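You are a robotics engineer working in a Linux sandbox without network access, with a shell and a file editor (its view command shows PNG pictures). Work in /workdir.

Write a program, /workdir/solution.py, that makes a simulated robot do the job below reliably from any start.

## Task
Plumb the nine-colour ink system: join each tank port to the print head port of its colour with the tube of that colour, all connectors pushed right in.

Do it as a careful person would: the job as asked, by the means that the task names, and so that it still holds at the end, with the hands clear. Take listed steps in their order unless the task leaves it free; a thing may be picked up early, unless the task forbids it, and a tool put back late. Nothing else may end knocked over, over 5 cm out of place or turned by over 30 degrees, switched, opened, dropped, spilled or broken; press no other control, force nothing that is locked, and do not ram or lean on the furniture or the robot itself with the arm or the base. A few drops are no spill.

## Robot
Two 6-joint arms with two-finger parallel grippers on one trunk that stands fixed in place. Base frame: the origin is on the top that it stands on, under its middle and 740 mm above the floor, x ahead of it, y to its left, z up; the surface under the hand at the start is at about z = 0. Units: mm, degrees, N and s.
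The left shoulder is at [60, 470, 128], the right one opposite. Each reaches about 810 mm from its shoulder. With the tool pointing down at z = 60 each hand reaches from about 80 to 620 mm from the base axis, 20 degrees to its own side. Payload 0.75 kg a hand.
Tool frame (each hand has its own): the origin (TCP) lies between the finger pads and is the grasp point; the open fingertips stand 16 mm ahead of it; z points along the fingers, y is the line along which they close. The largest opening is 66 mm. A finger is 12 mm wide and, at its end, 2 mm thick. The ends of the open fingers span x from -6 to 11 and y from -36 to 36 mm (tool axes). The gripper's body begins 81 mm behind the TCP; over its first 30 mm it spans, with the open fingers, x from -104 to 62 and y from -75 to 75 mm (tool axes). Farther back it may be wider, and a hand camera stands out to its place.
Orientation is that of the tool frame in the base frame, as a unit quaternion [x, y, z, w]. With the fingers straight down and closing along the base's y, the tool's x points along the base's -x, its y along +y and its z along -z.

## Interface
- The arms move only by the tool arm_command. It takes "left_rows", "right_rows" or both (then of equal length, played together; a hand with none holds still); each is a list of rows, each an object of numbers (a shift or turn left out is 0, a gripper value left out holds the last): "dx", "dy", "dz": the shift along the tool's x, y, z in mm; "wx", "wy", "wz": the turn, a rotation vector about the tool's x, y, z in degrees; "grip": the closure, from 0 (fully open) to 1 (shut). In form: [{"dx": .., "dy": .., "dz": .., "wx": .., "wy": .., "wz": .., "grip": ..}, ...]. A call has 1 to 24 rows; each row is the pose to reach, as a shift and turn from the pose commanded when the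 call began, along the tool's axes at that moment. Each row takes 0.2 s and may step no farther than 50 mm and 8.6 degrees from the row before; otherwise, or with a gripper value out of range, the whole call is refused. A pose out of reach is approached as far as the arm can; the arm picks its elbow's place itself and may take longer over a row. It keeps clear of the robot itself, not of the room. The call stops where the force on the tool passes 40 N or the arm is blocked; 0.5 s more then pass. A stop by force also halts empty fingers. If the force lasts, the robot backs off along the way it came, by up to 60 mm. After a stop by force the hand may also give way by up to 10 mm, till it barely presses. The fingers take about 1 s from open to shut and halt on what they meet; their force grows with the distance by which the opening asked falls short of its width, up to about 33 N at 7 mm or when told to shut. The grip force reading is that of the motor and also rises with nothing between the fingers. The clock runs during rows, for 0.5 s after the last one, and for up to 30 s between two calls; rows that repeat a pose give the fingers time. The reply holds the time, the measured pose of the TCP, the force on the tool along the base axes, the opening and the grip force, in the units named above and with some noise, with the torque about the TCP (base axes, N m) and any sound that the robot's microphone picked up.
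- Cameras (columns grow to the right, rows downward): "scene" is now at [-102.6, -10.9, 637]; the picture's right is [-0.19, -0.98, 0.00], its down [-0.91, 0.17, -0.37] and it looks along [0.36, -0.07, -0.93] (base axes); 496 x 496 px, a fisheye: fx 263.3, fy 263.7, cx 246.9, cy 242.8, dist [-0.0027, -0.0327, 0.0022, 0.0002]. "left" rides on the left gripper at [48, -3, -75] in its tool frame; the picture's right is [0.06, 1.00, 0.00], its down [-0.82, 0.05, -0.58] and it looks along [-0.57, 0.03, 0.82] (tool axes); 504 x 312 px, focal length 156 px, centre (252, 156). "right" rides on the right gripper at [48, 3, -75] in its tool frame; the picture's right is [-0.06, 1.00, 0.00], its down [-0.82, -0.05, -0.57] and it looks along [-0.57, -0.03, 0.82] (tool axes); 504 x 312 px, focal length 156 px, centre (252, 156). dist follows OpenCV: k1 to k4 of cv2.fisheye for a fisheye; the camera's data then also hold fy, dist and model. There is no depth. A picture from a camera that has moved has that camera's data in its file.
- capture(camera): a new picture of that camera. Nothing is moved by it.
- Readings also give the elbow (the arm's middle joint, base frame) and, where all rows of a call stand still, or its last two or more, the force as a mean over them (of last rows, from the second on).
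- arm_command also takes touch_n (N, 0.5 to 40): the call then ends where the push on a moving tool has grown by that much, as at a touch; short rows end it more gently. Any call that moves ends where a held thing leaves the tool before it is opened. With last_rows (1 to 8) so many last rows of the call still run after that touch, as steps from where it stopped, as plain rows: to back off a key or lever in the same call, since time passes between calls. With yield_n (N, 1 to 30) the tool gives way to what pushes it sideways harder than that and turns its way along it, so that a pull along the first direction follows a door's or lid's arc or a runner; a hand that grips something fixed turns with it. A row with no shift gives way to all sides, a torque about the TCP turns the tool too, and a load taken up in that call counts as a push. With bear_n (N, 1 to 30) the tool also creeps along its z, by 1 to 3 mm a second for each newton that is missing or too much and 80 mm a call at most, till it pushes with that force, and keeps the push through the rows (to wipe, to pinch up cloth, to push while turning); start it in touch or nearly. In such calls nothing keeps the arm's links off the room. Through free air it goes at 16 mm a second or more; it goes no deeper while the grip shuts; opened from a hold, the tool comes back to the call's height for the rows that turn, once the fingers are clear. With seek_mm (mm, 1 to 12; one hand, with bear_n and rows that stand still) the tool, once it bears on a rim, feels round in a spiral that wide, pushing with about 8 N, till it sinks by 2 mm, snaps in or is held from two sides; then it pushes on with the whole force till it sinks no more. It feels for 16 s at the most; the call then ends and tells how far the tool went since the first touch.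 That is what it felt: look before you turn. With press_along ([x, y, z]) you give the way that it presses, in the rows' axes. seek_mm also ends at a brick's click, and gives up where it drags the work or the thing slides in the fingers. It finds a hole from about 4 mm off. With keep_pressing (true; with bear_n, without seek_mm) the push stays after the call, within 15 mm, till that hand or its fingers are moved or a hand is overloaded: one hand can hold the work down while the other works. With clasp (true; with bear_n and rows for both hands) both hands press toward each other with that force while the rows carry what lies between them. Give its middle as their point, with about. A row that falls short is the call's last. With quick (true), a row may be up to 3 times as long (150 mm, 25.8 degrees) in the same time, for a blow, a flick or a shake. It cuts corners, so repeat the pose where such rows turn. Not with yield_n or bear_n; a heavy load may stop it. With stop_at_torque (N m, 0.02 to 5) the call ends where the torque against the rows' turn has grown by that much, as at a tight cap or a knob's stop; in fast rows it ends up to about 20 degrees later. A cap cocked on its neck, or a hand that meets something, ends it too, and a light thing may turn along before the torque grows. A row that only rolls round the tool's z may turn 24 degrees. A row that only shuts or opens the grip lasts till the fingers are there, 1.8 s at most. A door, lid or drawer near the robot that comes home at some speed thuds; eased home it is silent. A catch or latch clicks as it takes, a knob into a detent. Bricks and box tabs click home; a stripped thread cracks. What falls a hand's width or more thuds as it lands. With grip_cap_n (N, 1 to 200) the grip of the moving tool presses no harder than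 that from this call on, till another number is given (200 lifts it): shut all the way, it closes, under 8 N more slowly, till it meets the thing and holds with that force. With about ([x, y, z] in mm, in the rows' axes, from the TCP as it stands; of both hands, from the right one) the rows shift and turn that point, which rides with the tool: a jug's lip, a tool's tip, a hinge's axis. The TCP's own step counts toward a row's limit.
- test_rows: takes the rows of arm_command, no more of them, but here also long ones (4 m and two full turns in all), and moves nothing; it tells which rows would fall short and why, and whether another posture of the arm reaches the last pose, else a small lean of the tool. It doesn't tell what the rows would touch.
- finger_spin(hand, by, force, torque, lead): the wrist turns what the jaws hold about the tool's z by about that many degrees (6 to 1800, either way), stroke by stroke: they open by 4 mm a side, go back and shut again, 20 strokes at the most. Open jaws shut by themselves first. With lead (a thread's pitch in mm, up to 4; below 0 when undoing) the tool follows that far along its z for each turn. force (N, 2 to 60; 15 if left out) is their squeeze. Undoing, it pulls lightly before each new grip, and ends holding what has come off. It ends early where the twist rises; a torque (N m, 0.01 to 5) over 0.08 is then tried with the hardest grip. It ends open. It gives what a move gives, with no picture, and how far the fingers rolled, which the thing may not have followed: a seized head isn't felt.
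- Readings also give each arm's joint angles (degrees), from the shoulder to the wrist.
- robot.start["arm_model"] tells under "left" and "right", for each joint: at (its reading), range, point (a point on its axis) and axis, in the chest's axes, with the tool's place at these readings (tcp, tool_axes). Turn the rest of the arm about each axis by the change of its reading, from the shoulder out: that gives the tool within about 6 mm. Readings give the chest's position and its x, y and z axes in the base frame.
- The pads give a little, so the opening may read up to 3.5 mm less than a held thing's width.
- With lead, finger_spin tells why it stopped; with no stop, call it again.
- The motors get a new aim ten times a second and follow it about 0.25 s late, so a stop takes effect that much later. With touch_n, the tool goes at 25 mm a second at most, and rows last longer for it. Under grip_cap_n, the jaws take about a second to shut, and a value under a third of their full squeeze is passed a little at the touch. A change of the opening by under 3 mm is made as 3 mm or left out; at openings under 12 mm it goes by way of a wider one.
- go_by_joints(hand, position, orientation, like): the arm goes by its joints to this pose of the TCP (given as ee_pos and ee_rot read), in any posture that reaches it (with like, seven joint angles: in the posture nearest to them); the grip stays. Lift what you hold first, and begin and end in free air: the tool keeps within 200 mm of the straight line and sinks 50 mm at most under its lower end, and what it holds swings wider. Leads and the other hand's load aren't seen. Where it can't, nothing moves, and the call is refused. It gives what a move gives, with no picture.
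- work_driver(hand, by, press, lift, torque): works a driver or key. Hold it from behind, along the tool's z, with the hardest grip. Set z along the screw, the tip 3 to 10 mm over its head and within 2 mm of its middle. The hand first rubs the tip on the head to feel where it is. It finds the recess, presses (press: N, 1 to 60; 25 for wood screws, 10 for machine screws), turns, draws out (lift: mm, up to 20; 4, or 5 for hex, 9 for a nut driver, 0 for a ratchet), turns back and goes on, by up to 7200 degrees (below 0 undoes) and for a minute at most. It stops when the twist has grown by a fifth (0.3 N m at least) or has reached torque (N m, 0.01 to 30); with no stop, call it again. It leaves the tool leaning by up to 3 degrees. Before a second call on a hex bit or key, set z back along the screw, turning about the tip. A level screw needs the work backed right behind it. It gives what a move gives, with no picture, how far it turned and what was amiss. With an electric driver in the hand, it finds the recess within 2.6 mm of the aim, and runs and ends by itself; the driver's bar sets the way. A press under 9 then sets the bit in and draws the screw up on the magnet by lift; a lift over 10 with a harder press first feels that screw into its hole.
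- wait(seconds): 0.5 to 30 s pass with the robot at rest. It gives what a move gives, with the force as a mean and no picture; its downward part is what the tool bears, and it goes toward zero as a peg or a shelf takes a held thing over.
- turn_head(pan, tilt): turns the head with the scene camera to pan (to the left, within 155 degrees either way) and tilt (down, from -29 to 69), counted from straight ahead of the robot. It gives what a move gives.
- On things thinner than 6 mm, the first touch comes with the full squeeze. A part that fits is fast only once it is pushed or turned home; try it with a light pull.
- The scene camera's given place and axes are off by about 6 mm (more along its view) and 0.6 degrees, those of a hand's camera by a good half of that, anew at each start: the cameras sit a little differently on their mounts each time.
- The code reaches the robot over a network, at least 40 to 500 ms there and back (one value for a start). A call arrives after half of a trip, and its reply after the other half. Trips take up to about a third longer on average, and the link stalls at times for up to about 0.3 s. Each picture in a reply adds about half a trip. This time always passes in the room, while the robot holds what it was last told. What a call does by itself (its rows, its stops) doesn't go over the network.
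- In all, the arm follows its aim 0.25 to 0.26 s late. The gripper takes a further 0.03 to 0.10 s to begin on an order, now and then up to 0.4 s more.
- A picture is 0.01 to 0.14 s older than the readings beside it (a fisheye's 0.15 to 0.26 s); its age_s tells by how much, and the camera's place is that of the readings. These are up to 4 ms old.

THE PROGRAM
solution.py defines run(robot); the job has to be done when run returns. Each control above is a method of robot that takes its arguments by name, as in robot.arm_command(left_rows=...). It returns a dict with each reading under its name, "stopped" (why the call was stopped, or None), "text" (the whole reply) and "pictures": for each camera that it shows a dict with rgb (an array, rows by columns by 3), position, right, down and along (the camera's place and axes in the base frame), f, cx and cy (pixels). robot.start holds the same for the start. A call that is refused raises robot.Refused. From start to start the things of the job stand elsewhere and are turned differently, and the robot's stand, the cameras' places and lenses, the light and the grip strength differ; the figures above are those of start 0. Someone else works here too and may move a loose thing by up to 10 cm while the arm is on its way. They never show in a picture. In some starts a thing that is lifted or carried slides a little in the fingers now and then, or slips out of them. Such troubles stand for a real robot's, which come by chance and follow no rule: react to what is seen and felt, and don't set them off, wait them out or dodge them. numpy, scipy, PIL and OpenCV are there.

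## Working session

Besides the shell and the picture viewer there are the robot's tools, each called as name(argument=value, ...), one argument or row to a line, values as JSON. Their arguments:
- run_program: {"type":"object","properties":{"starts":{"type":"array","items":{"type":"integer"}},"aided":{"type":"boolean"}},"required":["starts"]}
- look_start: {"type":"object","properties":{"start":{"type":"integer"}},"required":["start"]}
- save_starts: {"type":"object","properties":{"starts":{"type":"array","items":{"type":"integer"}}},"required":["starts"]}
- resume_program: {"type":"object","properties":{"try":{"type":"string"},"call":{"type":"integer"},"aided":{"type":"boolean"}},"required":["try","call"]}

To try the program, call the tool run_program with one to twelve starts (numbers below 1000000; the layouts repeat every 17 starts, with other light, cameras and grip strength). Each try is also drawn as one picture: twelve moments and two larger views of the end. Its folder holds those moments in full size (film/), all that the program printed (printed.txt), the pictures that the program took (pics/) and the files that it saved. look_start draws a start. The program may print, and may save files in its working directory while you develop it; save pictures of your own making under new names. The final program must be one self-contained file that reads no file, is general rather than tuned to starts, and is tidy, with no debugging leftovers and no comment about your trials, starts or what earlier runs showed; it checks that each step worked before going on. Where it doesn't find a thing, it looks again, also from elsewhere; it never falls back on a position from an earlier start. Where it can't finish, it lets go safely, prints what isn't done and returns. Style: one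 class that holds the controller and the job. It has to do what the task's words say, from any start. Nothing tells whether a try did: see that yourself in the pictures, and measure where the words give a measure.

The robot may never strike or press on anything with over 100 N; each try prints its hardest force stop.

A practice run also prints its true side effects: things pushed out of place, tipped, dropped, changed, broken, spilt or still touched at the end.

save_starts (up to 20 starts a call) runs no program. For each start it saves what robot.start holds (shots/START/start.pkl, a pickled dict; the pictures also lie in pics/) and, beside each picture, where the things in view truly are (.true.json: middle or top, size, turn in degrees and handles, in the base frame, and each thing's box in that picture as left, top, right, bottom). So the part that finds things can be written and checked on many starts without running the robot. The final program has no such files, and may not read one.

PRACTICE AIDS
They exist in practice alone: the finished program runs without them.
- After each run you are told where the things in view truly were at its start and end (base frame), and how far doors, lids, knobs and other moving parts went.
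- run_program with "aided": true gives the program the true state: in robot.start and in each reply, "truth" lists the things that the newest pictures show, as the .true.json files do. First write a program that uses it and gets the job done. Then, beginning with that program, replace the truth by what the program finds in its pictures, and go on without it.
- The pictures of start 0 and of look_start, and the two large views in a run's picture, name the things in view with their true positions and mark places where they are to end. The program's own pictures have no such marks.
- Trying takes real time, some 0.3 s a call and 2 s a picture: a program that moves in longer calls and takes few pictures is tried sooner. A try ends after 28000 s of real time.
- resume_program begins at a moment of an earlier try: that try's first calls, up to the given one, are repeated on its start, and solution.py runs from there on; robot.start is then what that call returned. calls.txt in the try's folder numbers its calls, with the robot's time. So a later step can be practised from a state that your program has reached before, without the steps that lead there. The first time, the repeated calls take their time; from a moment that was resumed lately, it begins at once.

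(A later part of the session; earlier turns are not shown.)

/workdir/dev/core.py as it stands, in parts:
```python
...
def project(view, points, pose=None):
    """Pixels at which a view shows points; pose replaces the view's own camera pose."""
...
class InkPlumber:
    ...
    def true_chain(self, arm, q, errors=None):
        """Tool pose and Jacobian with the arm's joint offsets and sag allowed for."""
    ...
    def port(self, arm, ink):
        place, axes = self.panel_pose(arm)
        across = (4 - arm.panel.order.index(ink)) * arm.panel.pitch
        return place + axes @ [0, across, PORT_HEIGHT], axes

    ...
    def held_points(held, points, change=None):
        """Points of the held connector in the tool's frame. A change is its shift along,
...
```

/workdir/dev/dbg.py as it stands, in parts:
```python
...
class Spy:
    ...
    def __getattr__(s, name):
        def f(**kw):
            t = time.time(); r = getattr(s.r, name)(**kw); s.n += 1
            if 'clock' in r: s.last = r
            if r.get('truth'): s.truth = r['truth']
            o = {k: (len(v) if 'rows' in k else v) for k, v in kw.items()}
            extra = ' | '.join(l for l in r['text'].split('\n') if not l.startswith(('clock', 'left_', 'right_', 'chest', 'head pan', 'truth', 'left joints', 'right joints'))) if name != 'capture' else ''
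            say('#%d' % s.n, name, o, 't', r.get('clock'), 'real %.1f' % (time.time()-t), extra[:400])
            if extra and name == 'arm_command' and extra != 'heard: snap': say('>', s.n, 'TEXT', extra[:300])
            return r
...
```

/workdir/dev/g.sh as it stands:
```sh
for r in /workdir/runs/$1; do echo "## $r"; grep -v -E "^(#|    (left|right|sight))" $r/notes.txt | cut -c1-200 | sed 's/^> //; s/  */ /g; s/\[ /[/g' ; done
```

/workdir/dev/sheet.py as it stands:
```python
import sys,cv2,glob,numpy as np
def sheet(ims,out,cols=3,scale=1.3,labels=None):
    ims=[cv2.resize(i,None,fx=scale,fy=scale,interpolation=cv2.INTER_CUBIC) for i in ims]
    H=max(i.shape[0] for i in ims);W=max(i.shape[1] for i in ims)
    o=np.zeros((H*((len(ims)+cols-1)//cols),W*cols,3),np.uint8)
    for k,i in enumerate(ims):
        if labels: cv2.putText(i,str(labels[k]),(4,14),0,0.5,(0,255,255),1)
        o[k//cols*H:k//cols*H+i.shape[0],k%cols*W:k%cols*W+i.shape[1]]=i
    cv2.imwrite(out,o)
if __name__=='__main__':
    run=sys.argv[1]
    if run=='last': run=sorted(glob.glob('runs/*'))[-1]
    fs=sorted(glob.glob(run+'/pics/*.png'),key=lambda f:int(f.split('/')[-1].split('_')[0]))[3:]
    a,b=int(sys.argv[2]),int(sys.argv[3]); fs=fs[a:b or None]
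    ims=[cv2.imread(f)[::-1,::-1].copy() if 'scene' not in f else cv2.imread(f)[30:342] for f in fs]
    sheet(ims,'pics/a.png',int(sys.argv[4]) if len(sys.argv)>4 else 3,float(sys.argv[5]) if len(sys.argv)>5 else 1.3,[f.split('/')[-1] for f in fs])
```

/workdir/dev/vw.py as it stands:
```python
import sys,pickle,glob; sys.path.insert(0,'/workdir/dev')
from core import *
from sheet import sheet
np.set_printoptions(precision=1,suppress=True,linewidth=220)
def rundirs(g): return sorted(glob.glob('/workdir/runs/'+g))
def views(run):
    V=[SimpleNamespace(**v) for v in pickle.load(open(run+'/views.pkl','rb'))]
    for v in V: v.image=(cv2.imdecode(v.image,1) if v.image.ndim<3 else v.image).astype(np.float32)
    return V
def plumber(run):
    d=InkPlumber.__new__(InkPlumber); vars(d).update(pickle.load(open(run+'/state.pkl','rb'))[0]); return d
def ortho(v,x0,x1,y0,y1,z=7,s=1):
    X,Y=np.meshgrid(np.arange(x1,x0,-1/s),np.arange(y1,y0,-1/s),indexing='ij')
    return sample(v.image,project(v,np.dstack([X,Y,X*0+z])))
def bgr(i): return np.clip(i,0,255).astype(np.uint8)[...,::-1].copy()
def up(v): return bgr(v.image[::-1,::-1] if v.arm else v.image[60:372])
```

run_program(
  starts=[0,1,3],
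)

```text
start 0: the program ran to its end; ended at 286 s after 174 calls; force stops 5, the hardest at 40 N; side effects: tb red b is still touched; picture: runs/016_start0/film.png
truly, at the start (base frame, mm): yellow ink tube middle [183.0, 65.0, 3.0]; yellow tube connector middle [150.0, 356.0, 6.0], turned 6.0 degrees; yellow tube connector middle [215.0, -226.0, 6.0], turned 6.0 degrees; blue ink tube middle [237.0, 171.0, 3.0]; blue tube connector middle [241.0, 464.0, 6.0], turned -1.0 degrees; blue tube connector middle [233.0, -122.0, 6.0], turned -1.0 degrees; orange ink tube middle [278.0, 75.0, 3.0]; orange tube connector middle [276.0, 368.0, 6.0], turned 0.0 degrees; orange tube connector middle [279.0, -218.0, 6.0], turned 0.0 degrees; black ink tube middle [310.0, 134.0, 3.0]; black tube connector middle [366.0, 418.0, 6.0], turned -22.0 degrees; black tube connector middle [300.0, -158.0, 6.0], turned 0.0 degrees; pink ink tube middle [306.0, 186.0, 3.0]; pink tube connector middle [283.0, 478.0, 6.0], turned 5.0 degrees; pink tube connector middle [318.0, -107.0, 6.0], turned 2.0 degrees; green ink tube middle [357.0, 117.0, 3.0]
truly, at the end (base frame, mm): yellow ink tube middle [183.0, 65.0, 3.0]; yellow tube connector middle [150.0, 356.0, 6.0], turned 6.0 degrees; yellow tube connector middle [215.0, -226.0, 6.0], turned 6.0 degrees; blue ink tube middle [237.0, 171.0, 3.0]; blue tube connector middle [233.0, -122.0, 6.0], turned -1.0 degrees; orange ink tube middle [278.0, 75.0, 3.0]; orange tube connector middle [279.0, -218.0, 6.0], turned 0.0 degrees; black ink tube middle [310.0, 134.0, 3.0]; black tube connector middle [300.0, -158.0, 6.0], turned 0.0 degrees; pink ink tube middle [305.0, 186.0, 3.0]; pink tube connector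 middle [318.0, -107.0, 6.0], turned 3.0 degrees; green ink tube middle [351.0, 116.0, 3.0]; green tube connector middle [355.0, -176.0, 6.0], turned 0.0 degrees; grey ink tube middle [389.0, 108.0, 3.0]; grey tube connector middle [390.0, -185.0, 6.0], turned 0.0 degrees; red ink tube middle [399.0, 122.0, 8.0]
Traceback (most recent call last):
  File "solution.py", line 824, in connect
    self.plug(arm, ink)
    ~~~~~~~~~^^^^^^^^^^
  File "solution.py", line 785, in plug
    raise Setback('the connector did not snap in')
<run_path>.Setback: the connector did not snap in

During handling of the above exception, another exception occurred:

Traceback (most recent call last):
  File "solution.py", line 907, in guarded
    try: f(d)
         ~^^^
  File "solution.py", line 914, in job
    for arm, ink in d.order_of_work()[:6]: d.connect(arm, ink)
                                           ~~~~~~~~~^^^^^^^^^^
  File "solution.py", line 898, in connect
    r = super().connect(arm, ink, *a, **k); s.save(); return r
  File "solution.py", line 828, in connect
    self.let_go(arm)
    ~~~~~~~~~~~^^^^^
  File "solution.py", line 673, in let_go
    self.travel(arm, raised(arm.held.origin, 20), raised(arm.held.origin, 2))
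    ~~~~~~~~~~~^^^^^^^^^^^^^^^^^^^^^^^^^^^^^^^^^^^^^^^^^^^^^^^^^^^^^^^^^^^^^^
  File "solution.py", line 608, in travel
    return self.move(arm, height(start), height(pose), pose, *further, **options)
           ~~~~~~~~~^^^^^^^^^^^^^^^^^^^^^^^^^^^^^^^^^^^^^^^^^^^^^^^^^^^^^^^^^^^^^
  File "solution.py", line 866, in move
    r = super().move(arm, *poses, **kw)
  File "solution.py", line 228, in move
    raise Setback('a pose is out of reach')
<run_path>.Setback: a pose is out of reach

start 1: the program ran to its end; ended at 632 s after 439 calls; force stops 13, the hardest at 40 N; side effects: none; picture: runs/016_start1/film.png
truly, at the start (base frame, mm): yellow ink tube middle [159.0, 156.0, 3.0]; yellow tube connector middle [203.0, 446.0, 6.0], turned -9.0 degrees; yellow tube connector middle [115.0, -134.0, 6.0], turned -9.0 degrees; blue ink tube middle [240.0, 132.0, 3.0]; blue tube connector middle [240.0, 425.0, 6.0], turned 0.0 degrees; blue tube connector middle [240.0, -161.0, 6.0], turned 0.0 degrees; orange ink tube middle [313.0, 2.0, 3.0]; orange tube connector middle [267.0, 291.0, 6.0], turned 5.0 degrees; orange tube connector middle [354.0, -287.0, 6.0], turned 9.0 degrees; black ink tube middle [297.0, 185.0, 3.0]; black tube connector middle [304.0, 478.0, 6.0], turned -2.0 degrees; black tube connector middle [287.0, -108.0, 6.0], turned -2.0 degrees; pink ink tube middle [343.0, 212.0, 3.0]; pink tube connector middle [353.0, 504.0, 6.0], turned -2.0 degrees; pink tube connector middle [333.0, -81.0, 7.0], turned -2.0 degrees; green ink tube middle [360.0, 132.0, 3.0]
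truly, at the end (base frame, mm): yellow ink tube middle [159.0, 156.0, 3.0]; yellow tube connector middle [115.0, -134.0, 6.0], turned -9.0 degrees; blue ink tube middle [240.0, 132.0, 3.0]; blue tube connector middle [240.0, -161.0, 6.0], turned 0.0 degrees; orange ink tube middle [313.0, 2.0, 3.0]; orange tube connector middle [354.0, -287.0, 6.0], turned 9.0 degrees; black ink tube middle [297.0, 185.0, 3.0]; black tube connector middle [287.0, -108.0, 6.0], turned -2.0 degrees; pink ink tube middle [342.0, 212.0, 3.0]; pink tube connector middle [333.0, -81.0, 6.0], turned -1.0 degrees; green ink tube middle [354.0, 132.0, 3.0]; green tube connector middle [360.0, -161.0, 6.0], turned 0.0 degrees; grey ink tube middle [383.0, 184.0, 13.0]; grey tube connector middle [488.0, 409.0, 40.0], turned -88.0 degrees; red ink tube middle [379.0, 94.0, 14.0]; red tube connector middle [488.0, 295.0, 40.0], turned -88.0 degrees

start 3: the program ran to its end; ended at 673 s after 383 calls; force stops 6, the hardest at 40 N; side effects: none; picture: runs/016_start3/film.png
truly, at the start (base frame, mm): yellow ink tube middle [181.0, 188.0, 3.0]; yellow tube connector middle [197.0, 481.0, 6.0], turned -3.0 degrees; yellow tube connector middle [166.0, -104.0, 6.0], turned -3.0 degrees; blue ink tube middle [245.0, 197.0, 3.0]; blue tube connector middle [263.0, 490.0, 6.0], turned -4.0 degrees; blue tube connector middle [230.0, -95.0, 7.0], turned -4.0 degrees; orange ink tube middle [250.0, 92.0, 3.0]; orange tube connector middle [298.0, 379.0, 7.0], turned -27.0 degrees; orange tube connector middle [232.0, -200.0, 6.0], turned -3.0 degrees; black ink tube middle [284.0, 144.0, 3.0]; black tube connector middle [274.0, 437.0, 6.0], turned 2.0 degrees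; black tube connector middle [295.0, -149.0, 6.0], turned 2.0 degrees; pink ink tube middle [322.0, 151.0, 3.0]; pink tube connector middle [314.0, 444.0, 6.0], turned 1.0 degrees; pink tube connector middle [329.0, -142.0, 6.0], turned 1.0 degrees; green ink tube middle [360.0, 132.0, 3.0]
truly, at the end (base frame, mm): yellow ink tube middle [181.0, 188.0, 3.0]; yellow tube connector middle [197.0, 481.0, 6.0], turned -3.0 degrees; yellow tube connector middle [166.0, -104.0, 6.0], turned -3.0 degrees; blue ink tube middle [245.0, 197.0, 3.0]; blue tube connector middle [230.0, -95.0, 7.0], turned -4.0 degrees; orange ink tube middle [250.0, 92.0, 3.0]; orange tube connector middle [232.0, -200.0, 6.0], turned -3.0 degrees; black ink tube middle [284.0, 144.0, 3.0]; black tube connector middle [295.0, -149.0, 6.0], turned 2.0 degrees; pink ink tube middle [322.0, 151.0, 3.0]; pink tube connector middle [329.0, -142.0, 6.0], turned 1.0 degrees; green ink tube middle [340.0, 134.0, 3.0]; green tube connector middle [361.0, -157.0, 6.0], turned 5.0 degrees; grey ink tube middle [380.0, 185.0, 12.0]; grey tube connector middle [488.0, 409.0, 40.0], turned -90.0 degrees; grey tube connector middle [385.0, -100.0, 11.0], turned 80.0 degrees
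```

```bash
cd /workdir; sh dev/g.sh '016_start0'; sh dev/g.sh 016_start1 | head -150
```

```text
## /workdir/runs/016_start0
45 ===== left teal t 77.2
47 found 200 ('1.45', array([440.6, 350.9]), 94)
47 grasp [0, -18, 22]
49 found 30 ('1.29', array([440.9, 359.3]), 94)
49 grasp [0, -18, 22]
58 held [-2.7 0.5 0.2 3. -0.8] [168 107] w 12.4 table 0.8
58 hole [-0. 0.2 0.1] 0.76
60 before [-0.8 0.3 -0.7]
62 tap [3.3 0.1 0.2] [4.8 -0.2 -0.2]
64 push 11 [8.3 -0.2 -2.4] False
65 push 15 [10.4 -0. -2.5] False
66 push 19 [14.8 -0.2 -2.6] True
71 ===== right teal t 121.3
73 found 200 ('1.43', array([470.9, -174.7]), -81)
73 grasp [8, 6, 22]
75 found 30 ('1.44', array([471., -177.]), -79)
75 grasp [8, 6, 22]
84 held [-2.6 0.3 -0.2 -7.3 0.6] [117 93] w 11.9 table 2.6
84 hole [0. 0.1 -0.4] 0.52
86 before [-2. 0.8 -0. ]
88 tap [-0.3 0.8 0.1] [0.8 1.2 -0.2]
92 held [-2. 0.2 -0.1 -0.9 -0.1] [82 101] w 11.9 table 2.6
92 hole [-0. -0.7 1.6] 0.07
94 before [-1.7 1.7 4.6]
96 tap [-0. 0.8 -5.1] [1.6 1.1 -4.5]
98 push 11 [4.5 1.6 -8.2] False
99 push 15 [5.5 1.3 -10.2] False
100 TEXT stops so far: 1, the hardest at 40 N | stopped in row 3 (right hand): the force on the tool passed its limit at 40 N (the readings are from after the stop); the commanded pose is now the me
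100 push 19 [8.8 1. -15.9] False
101 TEXT stops so far: 2, the hardest at 40 N | stopped in row 3 (right hand): the force on the tool passed its limit at 40 N (the readings are from after the stop); the commanded pose is now the me
101 push 22 [9.2 1.6 -14.4] False
103 TEXT stops so far: 2, the hardest at 40 N
103 SETBACK the connector did not snap in
104 TEXT stops so far: 2, the hardest at 40 N
105 TEXT stops so far: 2, the hardest at 40 N
106 TEXT stops so far: 2, the hardest at 40 N
107 TEXT stops so far: 2, the hardest at 40 N
108 found 200 ('1.42', array([476.2, -178.5]), -64)
108 grasp [0, 12, 22]
109 TEXT stops so far: 2, the hardest at 40 N
110 found 30 ('1.07', array([475.1, -179.7]), -68)
110 grasp [0, 12, 22]
111 TEXT stops so far: 2, the hardest at 40 N
112 TEXT stops so far: 2, the hardest at 40 N
113 TEXT stops so far: 2, the hardest at 40 N
114 TEXT stops so far: 2, the hardest at 40 N
115 TEXT stops so far: 2, the hardest at 40 N
117 TEXT stops so far: 2, the hardest at 40 N
118 TEXT stops so far: 2, the hardest at 40 N
119 held [2.7 -0. 0.3 9.3 -0.7] [87 89] w 12.4 table 0.4
119 hole [0. 3.6 3.7] 0.12
120 TEXT stops so far: 2, the hardest at 40 N
121 TEXT stops so far: 2, the hardest at 40 N
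121 before [-2.4 -0.2 -1. ]
122 TEXT stops so far: 2, the hardest at 40 N
123 TEXT stops so far: 2, the hardest at 40 N
123 tap [2.5 1.1 0.8] [2.5 3.4 -0.4]
125 TEXT stops so far: 2, the hardest at 40 N
126 TEXT stops so far: 2, the hardest at 40 N
127 held [-0.9 0.3 4.2 1.6 0.1] [86 99] w 12.4 table 0.4
127 hole [-0. -2.7 -0. ] 0.18
128 TEXT stops so far: 2, the hardest at 40 N
129 TEXT stops so far: 2, the hardest at 40 N
129 before [-0.6 6. 6.4]
130 TEXT stops so far: 2, the hardest at 40 N
131 TEXT stops so far: 2, the hardest at 40 N
131 tap [-0.8 -2.6 -11.7] [1.4 2.9 -5.1]
133 TEXT stops so far: 2, the hardest at 40 N
133 push 11 [4.2 3.6 -9.8] False
134 TEXT stops so far: 2, the hardest at 40 N
134 push 15 [6.8 3.5 -13.6] False
135 TEXT stops so far: 2, the hardest at 40 N
135 push 19 [7.8 3.6 -14.9] False
136 TEXT stops so far: 3, the hardest at 40 N | stopped in row 3 (right hand): the force on the tool passed its limit at 40 N (the readings are from after the stop); the commanded pose is now the me
136 push 22 [13.2 4.3 -17.3] False
138 TEXT stops so far: 3, the hardest at 40 N
138 SETBACK the connector did not snap in
139 TEXT stops so far: 3, the hardest at 40 N
140 TEXT stops so far: 3, the hardest at 40 N
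141 TEXT stops so far: 3, the hardest at 40 N
142 TEXT stops so far: 3, the hardest at 40 N
143 found 200 ('1.31', array([490.7, -180.7]), -43)
143 grasp [16, 0, 22]
144 TEXT stops so far: 3, the hardest at 40 N
145 found 30 ('1.34', array([498.2, -185.9]), -45)
145 grasp None
145 SETBACK no grasp
146 TEXT stops so far: 3, the hardest at 40 N
147 TEXT stops so far: 3, the hardest at 40 N
148 TEXT stops so far: 3, the hardest at 40 N
148 ===== right red t 246.0
149 TEXT right hand out of reach, approached as far as the arm can: row 8 (row 8: the arm is stretched; short by 5.0 mm and 0.0 degrees) | stops so far: 3, the hardest at 40 N
150 found 200 ('1.46', array([431.5, -83.1]), -82)
151 TEXT stops so far: 3, the hardest at 40 N
152 found 30 ('1.42', array([431.5, -85. ]), -83)
153 TEXT stops so far: 3, the hardest at 40 N
154 TEXT stops so far: 3, the hardest at 40 N
155 TEXT stops so far: 3, the hardest at 40 N
156 TEXT stops so far: 3, the hardest at 40 N
157 TEXT stops so far: 3, the hardest at 40 N
158 TEXT stops so far: 3, the hardest at 40 N
159 TEXT stops so far: 3, the hardest at 40 N
161 TEXT stops so far: 3, the hardest at 40 N
162 TEXT stops so far: 3, the hardest at 40 N
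163 held [3.4 0.1 -0. -1.1 0.1] [175 114] w 11.9 table 0.3
163 hole [0. 0.3 -0.5] 0.65
164 TEXT stops so far: 3, the hardest at 40 N
165 TEXT stops so far: 3, the hardest at 40 N
165 before [-2.8 -0.4 -0.2]
166 TEXT stops so far: 3, the hardest at 40 N
167 TEXT stops so far: 3, the hardest at 40 N
167 tap [1.7 0.2 -0.5] [4.9 0.6 -1.2]
169 TEXT stops so far: 3, the hardest at 40 N
169 push 11 [5.7 0.8 -1.1] False
170 TEXT stops so far: 3, the hardest at 40 N
170 push 15 [6.8 1.3 -3. ] False
171 TEXT stops so far: 4, the hardest at 40 N | stopped in row 2 (right hand): the force on the tool passed its limit at 40 N (the readings are from after the stop); the commanded pose is now the me
171 push 19 [7.2 0.5 -4. ] False
172 TEXT stops so far: 5, the hardest at 40 N | stopped in row 3 (right hand): the force on the tool passed its limit at 40 N (the readings are from after the stop); the commanded pose is now the me
172 push 22 [8.3 0.5 -4.4] False
174 TEXT stops so far: 5, the hardest at 40 N
174 SETBACK the connector did not snap in
Traceback (most recent call last):
 File "solution.py", line 824, in connect
 self.plug(arm, ink)
 ~~~~~~~~~^^^^^^^^^^
 File "solution.py", line 785, in plug
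 raise Setback('the connector did not snap in')
<run_path>.Setback: the connector did not snap in

During handling of the above exception, another exception occurred:

Traceback (most recent call last):
 File "solution.py", line 907, in guarded
 try: f(d)
 ~^^^
 File "solution.py", line 914, in job
 for arm, ink in d.order_of_work()[:6]: d.connect(arm, ink)
 ~~~~~~~~~^^^^^^^^^^
 File "solution.py", line 898, in connect
 r = super().connect(arm, ink, *a, **k); s.save(); return r
 File "solution.py", line 828, in connect
 self.let_go(arm)
 ~~~~~~~~~~~^^^^^
 File "solution.py", line 673, in let_go
 self.travel(arm, raised(arm.held.origin, 20), raised(arm.held.origin, 2))
 ~~~~~~~~~~~^^^^^^^^^^^^^^^^^^^^^^^^^^^^^^^^^^^^^^^^^^^^^^^^^^^^^^^^^^^^^^
 File "solution.py", line 608, in travel
 return self.move(arm, height(start), height(pose), pose, *further, **options)
 ~~~~~~~~~^^^^^^^^^^^^^^^^^^^^^^^^^^^^^^^^^^^^^^^^^^^^^^^^^^^^^^^^^^^^^
 File "solution.py", line 866, in move
 r = super().move(arm, *poses, **kw)
 File "solution.py", line 228, in move
 raise Setback('a pose is out of reach')
<run_path>.Setback: a pose is out of reach

## /workdir/runs/016_start1
45 ===== left teal t 66.9
47 found 200 ('1.40', array([466.7, 378.2]), 88)
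47 grasp [0, -24, 22]
49 found 30 ('1.40', array([467.3, 382.1]), 85)
49 grasp [0, -18, 22]
53 TEXT stops so far: 1, the hardest at 40 N | stopped in row 1 (left hand): the force on the tool passed its limit at 40 N (the readings are from after the stop); the commanded pose is now the meas
53 SETBACK the fingers missed the connector
54 TEXT stops so far: 1, the hardest at 40 N
55 TEXT stops so far: 1, the hardest at 40 N
56 TEXT stops so far: 1, the hardest at 40 N
57 found 200 ('1.36', array([468., 378.]), 86)
57 grasp [0, -18, 22]
58 TEXT stops so far: 1, the hardest at 40 N
59 found 30 ('1.38', array([467.9, 382.3]), 85)
59 grasp [0, -18, 22]
60 TEXT stops so far: 1, the hardest at 40 N
61 TEXT stops so far: 1, the hardest at 40 N
62 TEXT stops so far: 1, the hardest at 40 N
63 TEXT stops so far: 2, the hardest at 40 N | stopped in row 1 (left hand): the force on the tool passed its limit at 40 N (the readings are from after the stop); the commanded pose is now the meas
63 SETBACK the fingers missed the connector
64 TEXT stops so far: 2, the hardest at 40 N
65 TEXT stops so far: 2, the hardest at 40 N
66 TEXT stops so far: 2, the hardest at 40 N
67 found 200 ('1.33', array([468.6, 377.4]), 85)
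67 grasp [0, -18, 22]
68 TEXT stops so far: 2, the hardest at 40 N
69 found 30 ('1.41', array([468.7, 381.9]), 83)
69 grasp [0, -18, 22]
70 TEXT stops so far: 2, the hardest at 40 N
71 TEXT stops so far: 2, the hardest at 40 N
72 TEXT stops so far: 2, the hardest at 40 N
73 TEXT stops so far: 2, the hardest at 40 N
74 TEXT stops so far: 2, the hardest at 40 N
76 TEXT stops so far: 2, the hardest at 40 N
77 TEXT stops so far: 2, the hardest at 40 N
78 held [-2.3 0.4 -0.2 -4.9 0.3] [116 126] w 12.6 table 3.2
78 hole [-0. 0.2 0. ] 0.37
79 TEXT stops so far: 2, the hardest at 40 N
80 TEXT stops so far: 2, the hardest at 40 N
80 before [-2.5 0.4 -0.8]
81 TEXT stops so far: 2, the hardest at 40 N
82 TEXT stops so far: 2, the hardest at 40 N
82 tap [1.5 -0.7 0. ] [5.1 -0.8 -0.3]
84 TEXT stops so far: 2, the hardest at 40 N
84 push 11 [6.9 -0.5 -2.6] False
85 TEXT stops so far: 2, the hardest at 40 N
85 push 15 [8.6 -0.7 -3.6] False
86 TEXT stops so far: 2, the hardest at 40 N
86 push 19 [9.9 -0.7 -4.5] False
87 TEXT stops so far: 2, the hardest at 40 N
87 push 22 [12.6 -0.5 -5.5] False
89 TEXT stops so far: 2, the hardest at 40 N
89 SETBACK the connector did not snap in
90 TEXT stops so far: 2, the hardest at 40 N
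91 TEXT stops so far: 2, the hardest at 40 N
92 TEXT stops so far: 2, the hardest at 40 N
93 TEXT stops so far: 2, the hardest at 40 N
93 ===== right teal t 145.1
94 TEXT stops so far: 2, the hardest at 40 N
95 found 200 ('1.45', array([449.1, -201.2]), -87)
95 grasp [0, 12, 22]
96 TEXT stops so far: 2, the hardest at 40 N
97 found 30 ('1.45', array([449.1, -205.6]), -87)
97 grasp [0, 12, 22]
98 TEXT stops so far: 2, the hardest at 40 N
99 TEXT stops so far: 2, the hardest at 40 N
100 TEXT stops so far: 2, the hardest at 40 N
101 TEXT stops so far: 2, the hardest at 40 N
102 TEXT stops so far: 2, the hardest at 40 N
104 TEXT stops so far: 2, the hardest at 40 N
105 TEXT stops so far: 2, the hardest at 40 N
106 held [-3.2 0.4 -0.2 -5.1 -0.7] [97 95] w 12.2 table 1.4
106 hole [0. -0. -0.6] 0.32
107 TEXT stops so far: 2, the hardest at 40 N
108 TEXT stops so far: 2, the hardest at 40 N
108 before [-1.1 0.3 0.5]
109 TEXT stops so far: 2, the hardest at 40 N
110 TEXT stops so far: 2, the hardest at 40 N
110 tap [0.5 0.2 -0.3] [1.9 0.2 -2. ]
112 TEXT stops so far: 2, the hardest at 40 N
112 push 11 [3.2 1. -3.1] False
113 TEXT stops so far: 2, the hardest at 40 N
113 push 15 [3.5 1.2 -3.4] False
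114 TEXT stops so far: 3, the hardest at 40 N | stopped in row 3 (right hand): the force on the tool passed its limit at 40 N (the readings are from after the stop); the commanded pose is now the me
114 push 19 [4.1 0.4 -3.8] False
115 TEXT stops so far: 4, the hardest at 40 N | stopped in row 3 (right hand): the force on the tool passed its limit at 40 N (the readings are from after the stop); the commanded pose is now the me
115 push 22 [6.4 0.6 -1.9] False
117 TEXT stops so far: 4, the hardest at 40 N
117 SETBACK the connector did not snap in
118 TEXT stops so far: 4, the hardest at 40 N
119 TEXT stops so far: 4, the hardest at 40 N
120 TEXT stops so far: 4, the hardest at 40 N
121 TEXT stops so far: 4, the hardest at 40 N
122 found 200 ('1.41', array([449.5, -200.2]), -88)
122 grasp [0, 12, 22]
123 TEXT stops so far: 4, the hardest at 40 N
124 found 30 ('1.46', array([449.4, -205.4]), -88)
124 grasp [0, 12, 22]
125 TEXT stops so far: 4, the hardest at 40 N
126 TEXT stops so far: 4, the hardest at 40 N
127 TEXT stops so far: 4, the hardest at 40 N
128 TEXT stops so far: 4, the hardest at 40 N
129 TEXT stops so far: 4, the hardest at 40 N
131 TEXT stops so far: 4, the hardest at 40 N
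132 TEXT stops so far: 4, the hardest at 40 N
133 held [-4.1 0.2 -0.2 -5.4 -0.5] [95 96] w 12.0 table 1.4
133 hole [-0. 0.5 -0.6] 0.40
134 TEXT stops so far: 4, the hardest at 40 N
135 TEXT stops so far: 4, the hardest at 40 N
135 before [-0.9 3.7 1.2]
136 TEXT stops so far: 4, the hardest at 40 N
137 TEXT stops so far: 4, the hardest at 40 N
137 tap [-0.9 2.9 0.5] [-0.8 3.6 -0.8]
139 TEXT stops so far: 4, the hardest at 40 N
140 TEXT stops so far: 4, the hardest at 40 N
141 held [-4.2 0.3 -0.1 -7.6 -0.7] [100 92] w 12.0 table 1.4
141 hole [-0. 0.1 -0.4] 0.33
142 TEXT stops so far: 4, the hardest at 40 N
143 TEXT stops so far: 4, the hardest at 40 N
143 before [-2.1 0.4 -0.2]
144 TEXT stops so far: 4, the hardest at 40 N
145 TEXT stops so far: 4, the hardest at 40 N
145 tap [0.6 0.6 -1. ] [1.5 0.7 -1.5]
147 TEXT stops so far: 4, the hardest at 40 N
148 TEXT stops so far: 4, the hardest at 40 N
149 held [-4.7 0.3 -0.1 -3.2 -0.9] [87 86] w 11.8 table 1.4
149 hole [-0. 0.4 -0.4] 0.30
150 TEXT stops so far: 4, the hardest at 40 N
151 TEXT stops so far: 4, the hardest at 40 N
151 before [-1.9 0.3 0.4]
152 TEXT stops so far: 4, the hardest at 40 N
153 TEXT stops so far: 4, the hardest at 40 N
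153 tap [-0.4 0.2 -0.9] [1.1 0.3 -1.1]
155 TEXT stops so far: 4, the hardest at 40 N
155 push 11 [1.2 0.9 -1.9] False
156 TEXT stops so far: 5, the hardest at 40 N | stopped in row 2 (right hand): the force on the tool passed its limit at 40 N (the readings are from after the stop); the commanded pose is now the me
156 push 15 [3. -0.2 -6.9] False
157 TEXT stops so far: 5, the hardest at 40 N
157 push 19 [3.4 0.8 -4.8] False
158 TEXT stops so far: 6, the hardest at 40 N | stopped in row 3 (right hand): the force on the tool passed its limit at 40 N (the readings are from after the stop); the commanded pose is now the me
158 push 22 [3. 0.1 -5.2] False
160 TEXT stops so far: 6, the hardest at 40 N
160 SETBACK the connector did not snap in
161 TEXT stops so far: 6, the hardest at 40 N
162 TEXT stops so far: 6, the hardest at 40 N
163 TEXT stops so far: 6, the hardest at 40 N
164 TEXT stops so far: 6, the hardest at 40 N
165 found 200 ('1.22', array([455.6, -200.3]), -88)
165 grasp [8, 6, 22]
```

```bash
cd /workdir; cat > dev/g.sh <<'E'
for r in /workdir/runs/$1; do echo "## $r"; grep -v -E "^(#|    (left|right|sight))|TEXT stops so far: [0-9]+, the hardest at [0-9]+ N$" $r/notes.txt | sed 's/TEXT stops so far.*stopped in/STOP/; s/(the readings are.*//; s/the force on the tool passed its limit//' | cut -c1-200 | sed 's/^> //; s/  */ /g; s/\[ /[/g' ; done
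E
sed -i "s/'chest', 'head pan'/'stops so far', 'chest', 'head pan'/" dev/dbg.py
sh dev/g.sh 016_start1 | tail -n +80 | grep -v found | tr '\n' ';' | sed 's/=====/\n==/g'; echo;  sh dev/g.sh 016_start3 | grep -v found | tr '\n' ';' | sed 's/=====/\n==/g'
cat > dev/hv.py <<'E'
from vw import *
# hv.py glob a b cols scale : zoomed fingertips with the held model drawn
ims=[];L=[]
a,b=int(sys.argv[2]),int(sys.argv[3]); S=float(sys.argv[5]); only=sys.argv[6] if len(sys.argv)>6 else ''
for run in rundirs(sys.argv[1]):
  d=plumber(run)
  for v in views(run):
    if not(v.arm and a<=v.n<=b and v.by!='look_down' and v.stage): continue
    if only=='m' and not hasattr(v,'held'): continue
    x0,x1,y0,y1=217,287,108,200
    im=v.image[y0:y1,x0:x1]; im=255*(im/np.percentile(im,99.8)).clip(0,1)**.7
    im=cv2.resize(bgr(im),None,fx=S,fy=S,interpolation=cv2.INTER_CUBIC)
    def dot(P,c):
        for p in project(v,P): cv2.circle(im,tuple(np.rint(((p-[x0,y0]+.5)*S-.5)*4).astype(int)),4,c,-1,cv2.LINE_AA,2)
    an=np.linspace(0,2*np.pi,12,endpoint=False); c=np.c_[0*an,np.cos(an),np.sin(an)]
    if hasattr(v,'held'):
        p,R=d.true_chain(v.arm,v.q)[:2]
        dot(p+d.held_points(v.held,np.r_[c*6.7-[15,0,0],[[12.3,0,4.3]]])@R.T,(0,0,255)); dot(p+d.held_points(v.held,[[18,0,0]])@R.T,(255,0,255))
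    if hasattr(v,'port'): dot(v.port[0]+(c*3.5)@v.port[1].T,(0,255,255))
    ims.append(im[::-1,::-1].copy()); L.append('%s:%d'%(run.split('start')[1],v.n))
sheet(ims,'/workdir/pics/a.png',int(sys.argv[4]),1,L)
E
python3 dev/hv.py 016_start0 50 175 7 3.6
```

```text
191 STOP row 3 (right hand): at 40 N ;191 push 15 [3.6 0.9 -2.2] False;192 STOP row 3 (right hand): at 40 N ;192 push 19 [3.7 0.9 -2. ] False;193 STOP row 3 (right hand): at 40 N ;193 push 22 [4. 1.2 -1.5] False;195 SETBACK the connector did not snap in;199 
== right red t 295.2;201 grasp [0, 6, 22];203 grasp [0, 6, 22];212 held [-2.7 0.3 -0.2 -4.7 -0.3] [192 125] w 12.0 table 1.0;212 hole [-0. 0.5 -0.3] 0.43;214 before [-2.6 -0. 0.5];216 tap [0.9 0.3 -0.6] [3.1 0.4 -0.9];218 push 11 [5.7 0.4 -1. ] False;219 push 15 [6.2 0.6 -1.6] False;220 push 19 [6.7 0.6 -2.3] False;221 STOP row 2 (right hand): at 40 N ;221 push 22 [6.9 0.1 -2.8] False;223 SETBACK the connector did not snap in;228 grasp [0, 6, 22];230 grasp [0, 6, 22];241 held [-3.2 0.3 -0.2 -3.8 0.1] [145 119] w 12.0 table 1.0;241 hole [-0. 0.2 -0. ] 0.36;243 before [-2.2 0.3 0.3];245 tap [1.9 0.1 -0.5] [4.5 0.2 -0.6];247 push 11 [6.1 0.5 -1.4] False;248 push 15 [6.5 0.8 -1.9] False;249 STOP row 3 (right hand): at 40 N ;249 push 19 [6.9 0.4 -2.3] False;250 TEXT heard: snap | stops so far: 11, the hardest at 40 N;250 push 22 [11. 0.7 -1.1] True;255 
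== left red t 376.1;263 STOP row 1 (left hand): at 40 N ;268 held [7.1 -0.5 0.1 -3.4 -3.5] [59 83] w 13.4 table 2.9;268 hole [-0. 0.2 -0.3] 0.32;270 before [-1.7 -0.5 0.6];272 tap [4. -0.7 0.4] [6.4 -1.5 0.3];274 push 11 [10.7 -2.9 -0.3] False;275 push 15 [14.9 -1.8 -0.3] False;276 push 19 [18.2 -1. -0.7] False;277 push 22 [22.7 -2. -0.1] False;279 SETBACK the connector did not snap in;295 held [-2.4 0.3 -0.1 -4.9 0.2] [136 133] w 11.9 table 3.3;295 hole [-0. 0.2 -0.2] 0.29;297 before [-0.4 -0.5 0.6];299 tap [2.3 -0.5 0.1] [4.9 -0.5 -0.3];301 push 11 [6.6 -0.5 -0.1] False;302 TEXT heard: snap | stops so far: 12, the hardest at 40 N;302 push 15 [10.8 -0.3 -0.1] True;307 
== left grey t 451.5;320 held [-3.2 0.2 -0.2 -4.6 -0.2] [90 114] w 11.8 table 3.4;320 hole [-0. 0.1 -0. ] 0.39;322 before [-0.8 2.2 0.4];324 tap [-0.6 -1.2 -3. ] [-0.7 -1.2 -4.3];328 held [-3.3 0.3 -0.1 -5.8 -0.2] [100 108] w 11.8 table 3.4;328 hole [-0. 0.1 -0.1] 0.39;330 before [-2.6 0.6 -0.4];332 tap [1.7 -0.6 -0.5] [4.3 -0.5 -0.4];334 push 11 [8. -0.6 -0.2] False;335 TEXT heard: snap | stops so far: 12, the hardest at 40 N;335 push 15 [10. -0.5 -0.5] True;340 
== right grey t 495.4;344 SETBACK a pose is out of reach;361 held [-4.5 0.3 -0.1 -1. 0.1] [110 97] w 11.8 table 0.6;361 hole [0. -0. -0.4] 0.47;363 before [-2.3 0.5 -0.3];365 tap [-0.3 0.7 -0.4] [-0.3 1.5 -0.3];369 held [-4.4 0.4 -0.1 -0.3 0. ] [106 113] w 11.8 table 0.6;369 hole [-0. 1.8 3.7] 0.19;371 before [-1. -0.4 -0.8];373 tap [-1. 1.7 -1.1] [-1.1 3.4 -1.2];377 held [-4.4 0.4 -0.1 -0.2 0.1] [105 105] w 11.8 table 0.6;377 hole [-0. 3.2 -0.8] 0.14;379 before [-2.9 -0.1 -1. ];381 tap [-1. 1.2 -0.6] [-0.9 3.7 -1.7];385 held [-4.4 0.4 -0. -0.4 0.1] [106 112] w 11.8 table 0.6;385 hole [-0. 1.1 -0.6] 0.17;387 before [-1.4 5.1 10.4];389 tap [-1.3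 5. 2.2] [-1.2 7.2 0.4];393 held [-0.8 0.4 -0. -7.1 -0.6] [110 94] w 11.8 table 0.6;393 hole [0. -0. -0.4] 0.56;395 before [-2.6 -0.2 -1.5];397 tap [2.1 2.3 -0.7] [1.9 4.5 -0.9];401 held [-0.7 0.4 -0. -7.3 -1. ] [101 100] w 11.8 table 0.6;401 hole [0. -0.2 -0.3] 0.59;403 before [-1.3 -0.6 -0.8];405 tap [2.4 0.5 0.1] [2.4 1. -0.7];407 SETBACK the pin does not enter its port;423 held [-2.3 0.3 -0.2 -8.1 -0. ] [94 106] w 12.0 table 0.3;423 hole [0. -0.1 -0.7] 0.47;425 before [-1.1 -1.1 -0.3];427 tap [2.2 0.2 -0.9] [3.2 0.6 -0.8];429 push 11 [3.4 1. -0.9] False;430 STOP row 3 (right hand): at 40 N ;430 push 15 [5. 1. -1.6] False;431 push 19 [5. 1.6 -1.6] False;432 push 22 [5.2 1.9 -1.6] False;434 SETBACK the connector did not snap in;
## /workdir/runs/016_start3;45 
== right teal t 79.6;47 grasp [0, 18, 22];49 grasp [0, 18, 22];59 held [-2.1 -0. -0.2 -3.2 -0.3] [103 97] w 12.4 table 0.8;59 hole [-0. 0.1 -0.4] 0.50;61 before [-1.6 0.9 -0.8];63 tap [1.7 0.5 -0.2] [3.3 0.7 -0.1];65 push 11 [5.9 0.8 -0.5] False;66 push 15 [6.8 1. -1.4] False;67 STOP row 3 (right hand): at 40 N ;67 push 19 [8.6 0.5 -3.4] False;68 STOP row 3 (right hand): at 40 N ;68 push 22 [8.8 0.8 -3.2] False;70 SETBACK the connector did not snap in;75 grasp [0, 18, 22];77 grasp [0, 18, 22];86 held [-3.1 -0. -0.3 -2.9 -0.1] [104 103] w 12.4 table 0.9;86 hole [0. -0.1 -0.3] 0.46;88 before [-2.1 0.6 0.5];90 tap [1.3 0.9 -0.2] [3.2 1. -0.2];92 push 11 [6.2 1.1 -0.3] False;93 push 15 [6.6 1.3 -1.5] False;94 STOP row 3 (right hand): at 40 N ;94 push 19 [8.6 0.8 -3. ] False;95 STOP row 3 (right hand): at 40 N ;95 push 22 [8.6 0.9 -3. ] False;97 SETBACK the connector did not snap in;102 grasp [0, 18, 22];104 grasp [0, 18, 22];115 held [-1.6 0.1 -0.2 -3.2 0. ] [116 101] w 12.4 table 0.7;115 hole [0. -0.2 0. ] 0.54;117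 before [-1.2 0.1 -0.4];119 tap [1.4 0.7 -0.4] [3.1 1.4 -1.8];121 push 11 [4.4 1.9 -4.6] False;122 push 15 [5.2 2. -5.6] False;123 STOP row 2 (right hand): at 40 N ;123 push 19 [5.8 1. -7.4] False;124 STOP row 3 (right hand): at 40 N ;124 push 22 [6. 1.2 -8. ] False;126 SETBACK the connector did not snap in;130 
== left teal t 232.5;132 grasp [0, -24, 22];134 grasp [0, -18, 22];143 held [-2.3 0.5 -0.1 -2.2 0.4] [112 105] w 12.4 table 0.7;143 hole [-0. -0.3 0.1] 0.68;145 before [-1.9 -0.6 -0.7];147 tap [2.4 -0.2 -0.2] [3.7 -0.1 -0.1];149 push 11 [6.9 0.2 -1.7] False;150 push 15 [7.6 0.2 -2.9] False;151 push 19 [9.6 0.2 -4.4] False;152 push 22 [10.9 0.1 -4.8] False;154 SETBACK the connector did not snap in;159 grasp [0, -24, 22];161 grasp [0, -24, 22];170 held [-3.7 0.3 -0.1 -2.6 0.6] [130 99] w 12.4 table 0.7;170 hole [-0. -0.1 0.3] 0.68;172 before [-1.5 0. -0.5];174 tap [2.3 -0.1 -0.4] [5.3 -0.3 -0.5];176 push 11 [6.9 0.3 -2.2] False;177 push 15 [7.4 0.1 -3.2] False;178 push 19 [10.8 0.1 -4.7] False;179 push 22 [14.2 -0.1 -5.6] False;181 SETBACK the connector did not snap in;186 grasp [0, -24, 22];188 grasp [0, -18, 22];199 held [-2.9 0.2 -0.2 -3.5 -0.6] [119 106] w 12.4 table 1.0;199 hole [-0. -0.1 0. ] 0.66;201 before [-2.4 0.2 -0.7];203 tap [2.6 -0.3 -0.1] [4.7 -0.4 -0. ];205 push 11 [7.3 -0.7 -1.7] False;206 push 15 [8.1 -0.4 -2.8] False;207 push 19 [9.8 -0.4 -3.9] False;208 push 22 [12. -0.6 -4.9] False;210 SETBACK the connector did not snap in;214 
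== right red t 383.1;227 held [-1.8 -0.2 -0.2 -3.8 -0.6] [186 127] w 11.8 table 0.4;227 hole [0. 0. -0.4] 0.56;229 before [-2. -0.1 -0.2];231 tap [2.2 0.5 -0.9] [4.2 0.7 -0.7];233 push 11 [6.9 0.5 -1. ] False;234 push 15 [7.9 0.5 -1.1] False;235 TEXT heard: snap | stops so far: 6, the hardest at 40 N;235 push 19 [12. 0.6 -1.1] True;240 
== left red t 426.6;253 held [-4.1 0.3 -0.2 -1.5 0. ] [191 120] w 12.1 table 0.0;253 hole [-0. -0. -0.2] 0.63;255 before [-0.2 -0.9 -0.2];257 tap [2.3 -0.7 0.3] [4.3 -0.3 0.2];259 push 11 [7.1 -0.5 -0.1] False;260 TEXT heard: snap | stops so far: 6, the hardest at 40 N;260 push 15 [12.1 -0.3 -0.1] True;265 
== left grey t 467.9;279 held [-2.4 0.5 -0.3 -2.1 -0.7] [87 48] w 11.8 table -0.0;279 hole [-0. -0.2 0.2] 0.75;281 before [-1.7 0.6 0.3];283 tap [2. -0.2 -0.8] [4.1 0.2 -1. ];285 push 11 [7.5 -0.1 -1.1] False;286 TEXT heard: snap | stops so far: 6, the hardest at 40 N;286 push 15 [12. 0. -1.1] True;291 
== right grey t 510.5;304 held [-3.2 -0.2 -0.2 -0.7 -0.4] [102 93] w 11.8 table 0.8;304 hole [-0. -0.3 -0.4] 0.49;306 before [-0.9 -0.7 0.2];308 tap [1.6 0.6 -0.8] [2.5 0.9 -0.9];312 held [-3.2 -0.1 -0.2 -0.9 -0.2] [92 83] w 11.8 table 0.8;312 hole [0. 0.2 -0.4] 0.52;314 before [-1.8 -0.1 -0.5];316 tap [2.1 0.5 -0.9] [2.8 0.7 -0.7];318 push 11 [3. 1. -1.] False;319 push 15 [4.9 1.9 -4.8] False;320 push 19 [7.5 3. -8.6] False;321 push 22 [8.2 3.3 -10.1] False;323 SETBACK the connector did not snap in;339 held [-3.8 -0.3 -0.2 -1.8 0.1] [96 87] w 12.1 table 0.5;339 hole [0. 0.1 -0.3] 0.48;341 before [-1. -0.5 0. ];343 tap [1.6 0.6 -0.3] [2.6 0.8 -0.2];345 push 11 [2.9 1.1 -0.4] False;346 push 15 [5.3 3.1 -8. ] False;347 push 19 [8.2 4.2 -12.7] False;348 push 22 [8.5 4.3 -13.2] False;350 SETBACK the connector did not snap in;367 held [-4.7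 -0.2 0.4 2.7 0.5] [107 88] w 12.4 table 0.3;367 hole [-0. -0.2 -0.5] 0.51;369 before [-1.1 0.3 0.2];371 tap [1.6 0.3 -0. ] [3.8 1.6 -1.3];373 push 11 [5.1 1.7 -3.4] False;374 push 15 [6. 2.2 -4.4] False;375 push 19 [7.7 3.1 -8.1] False;376 push 22 [11.3 4.9 -13. ] False;378 SETBACK the connector did not snap in;
```

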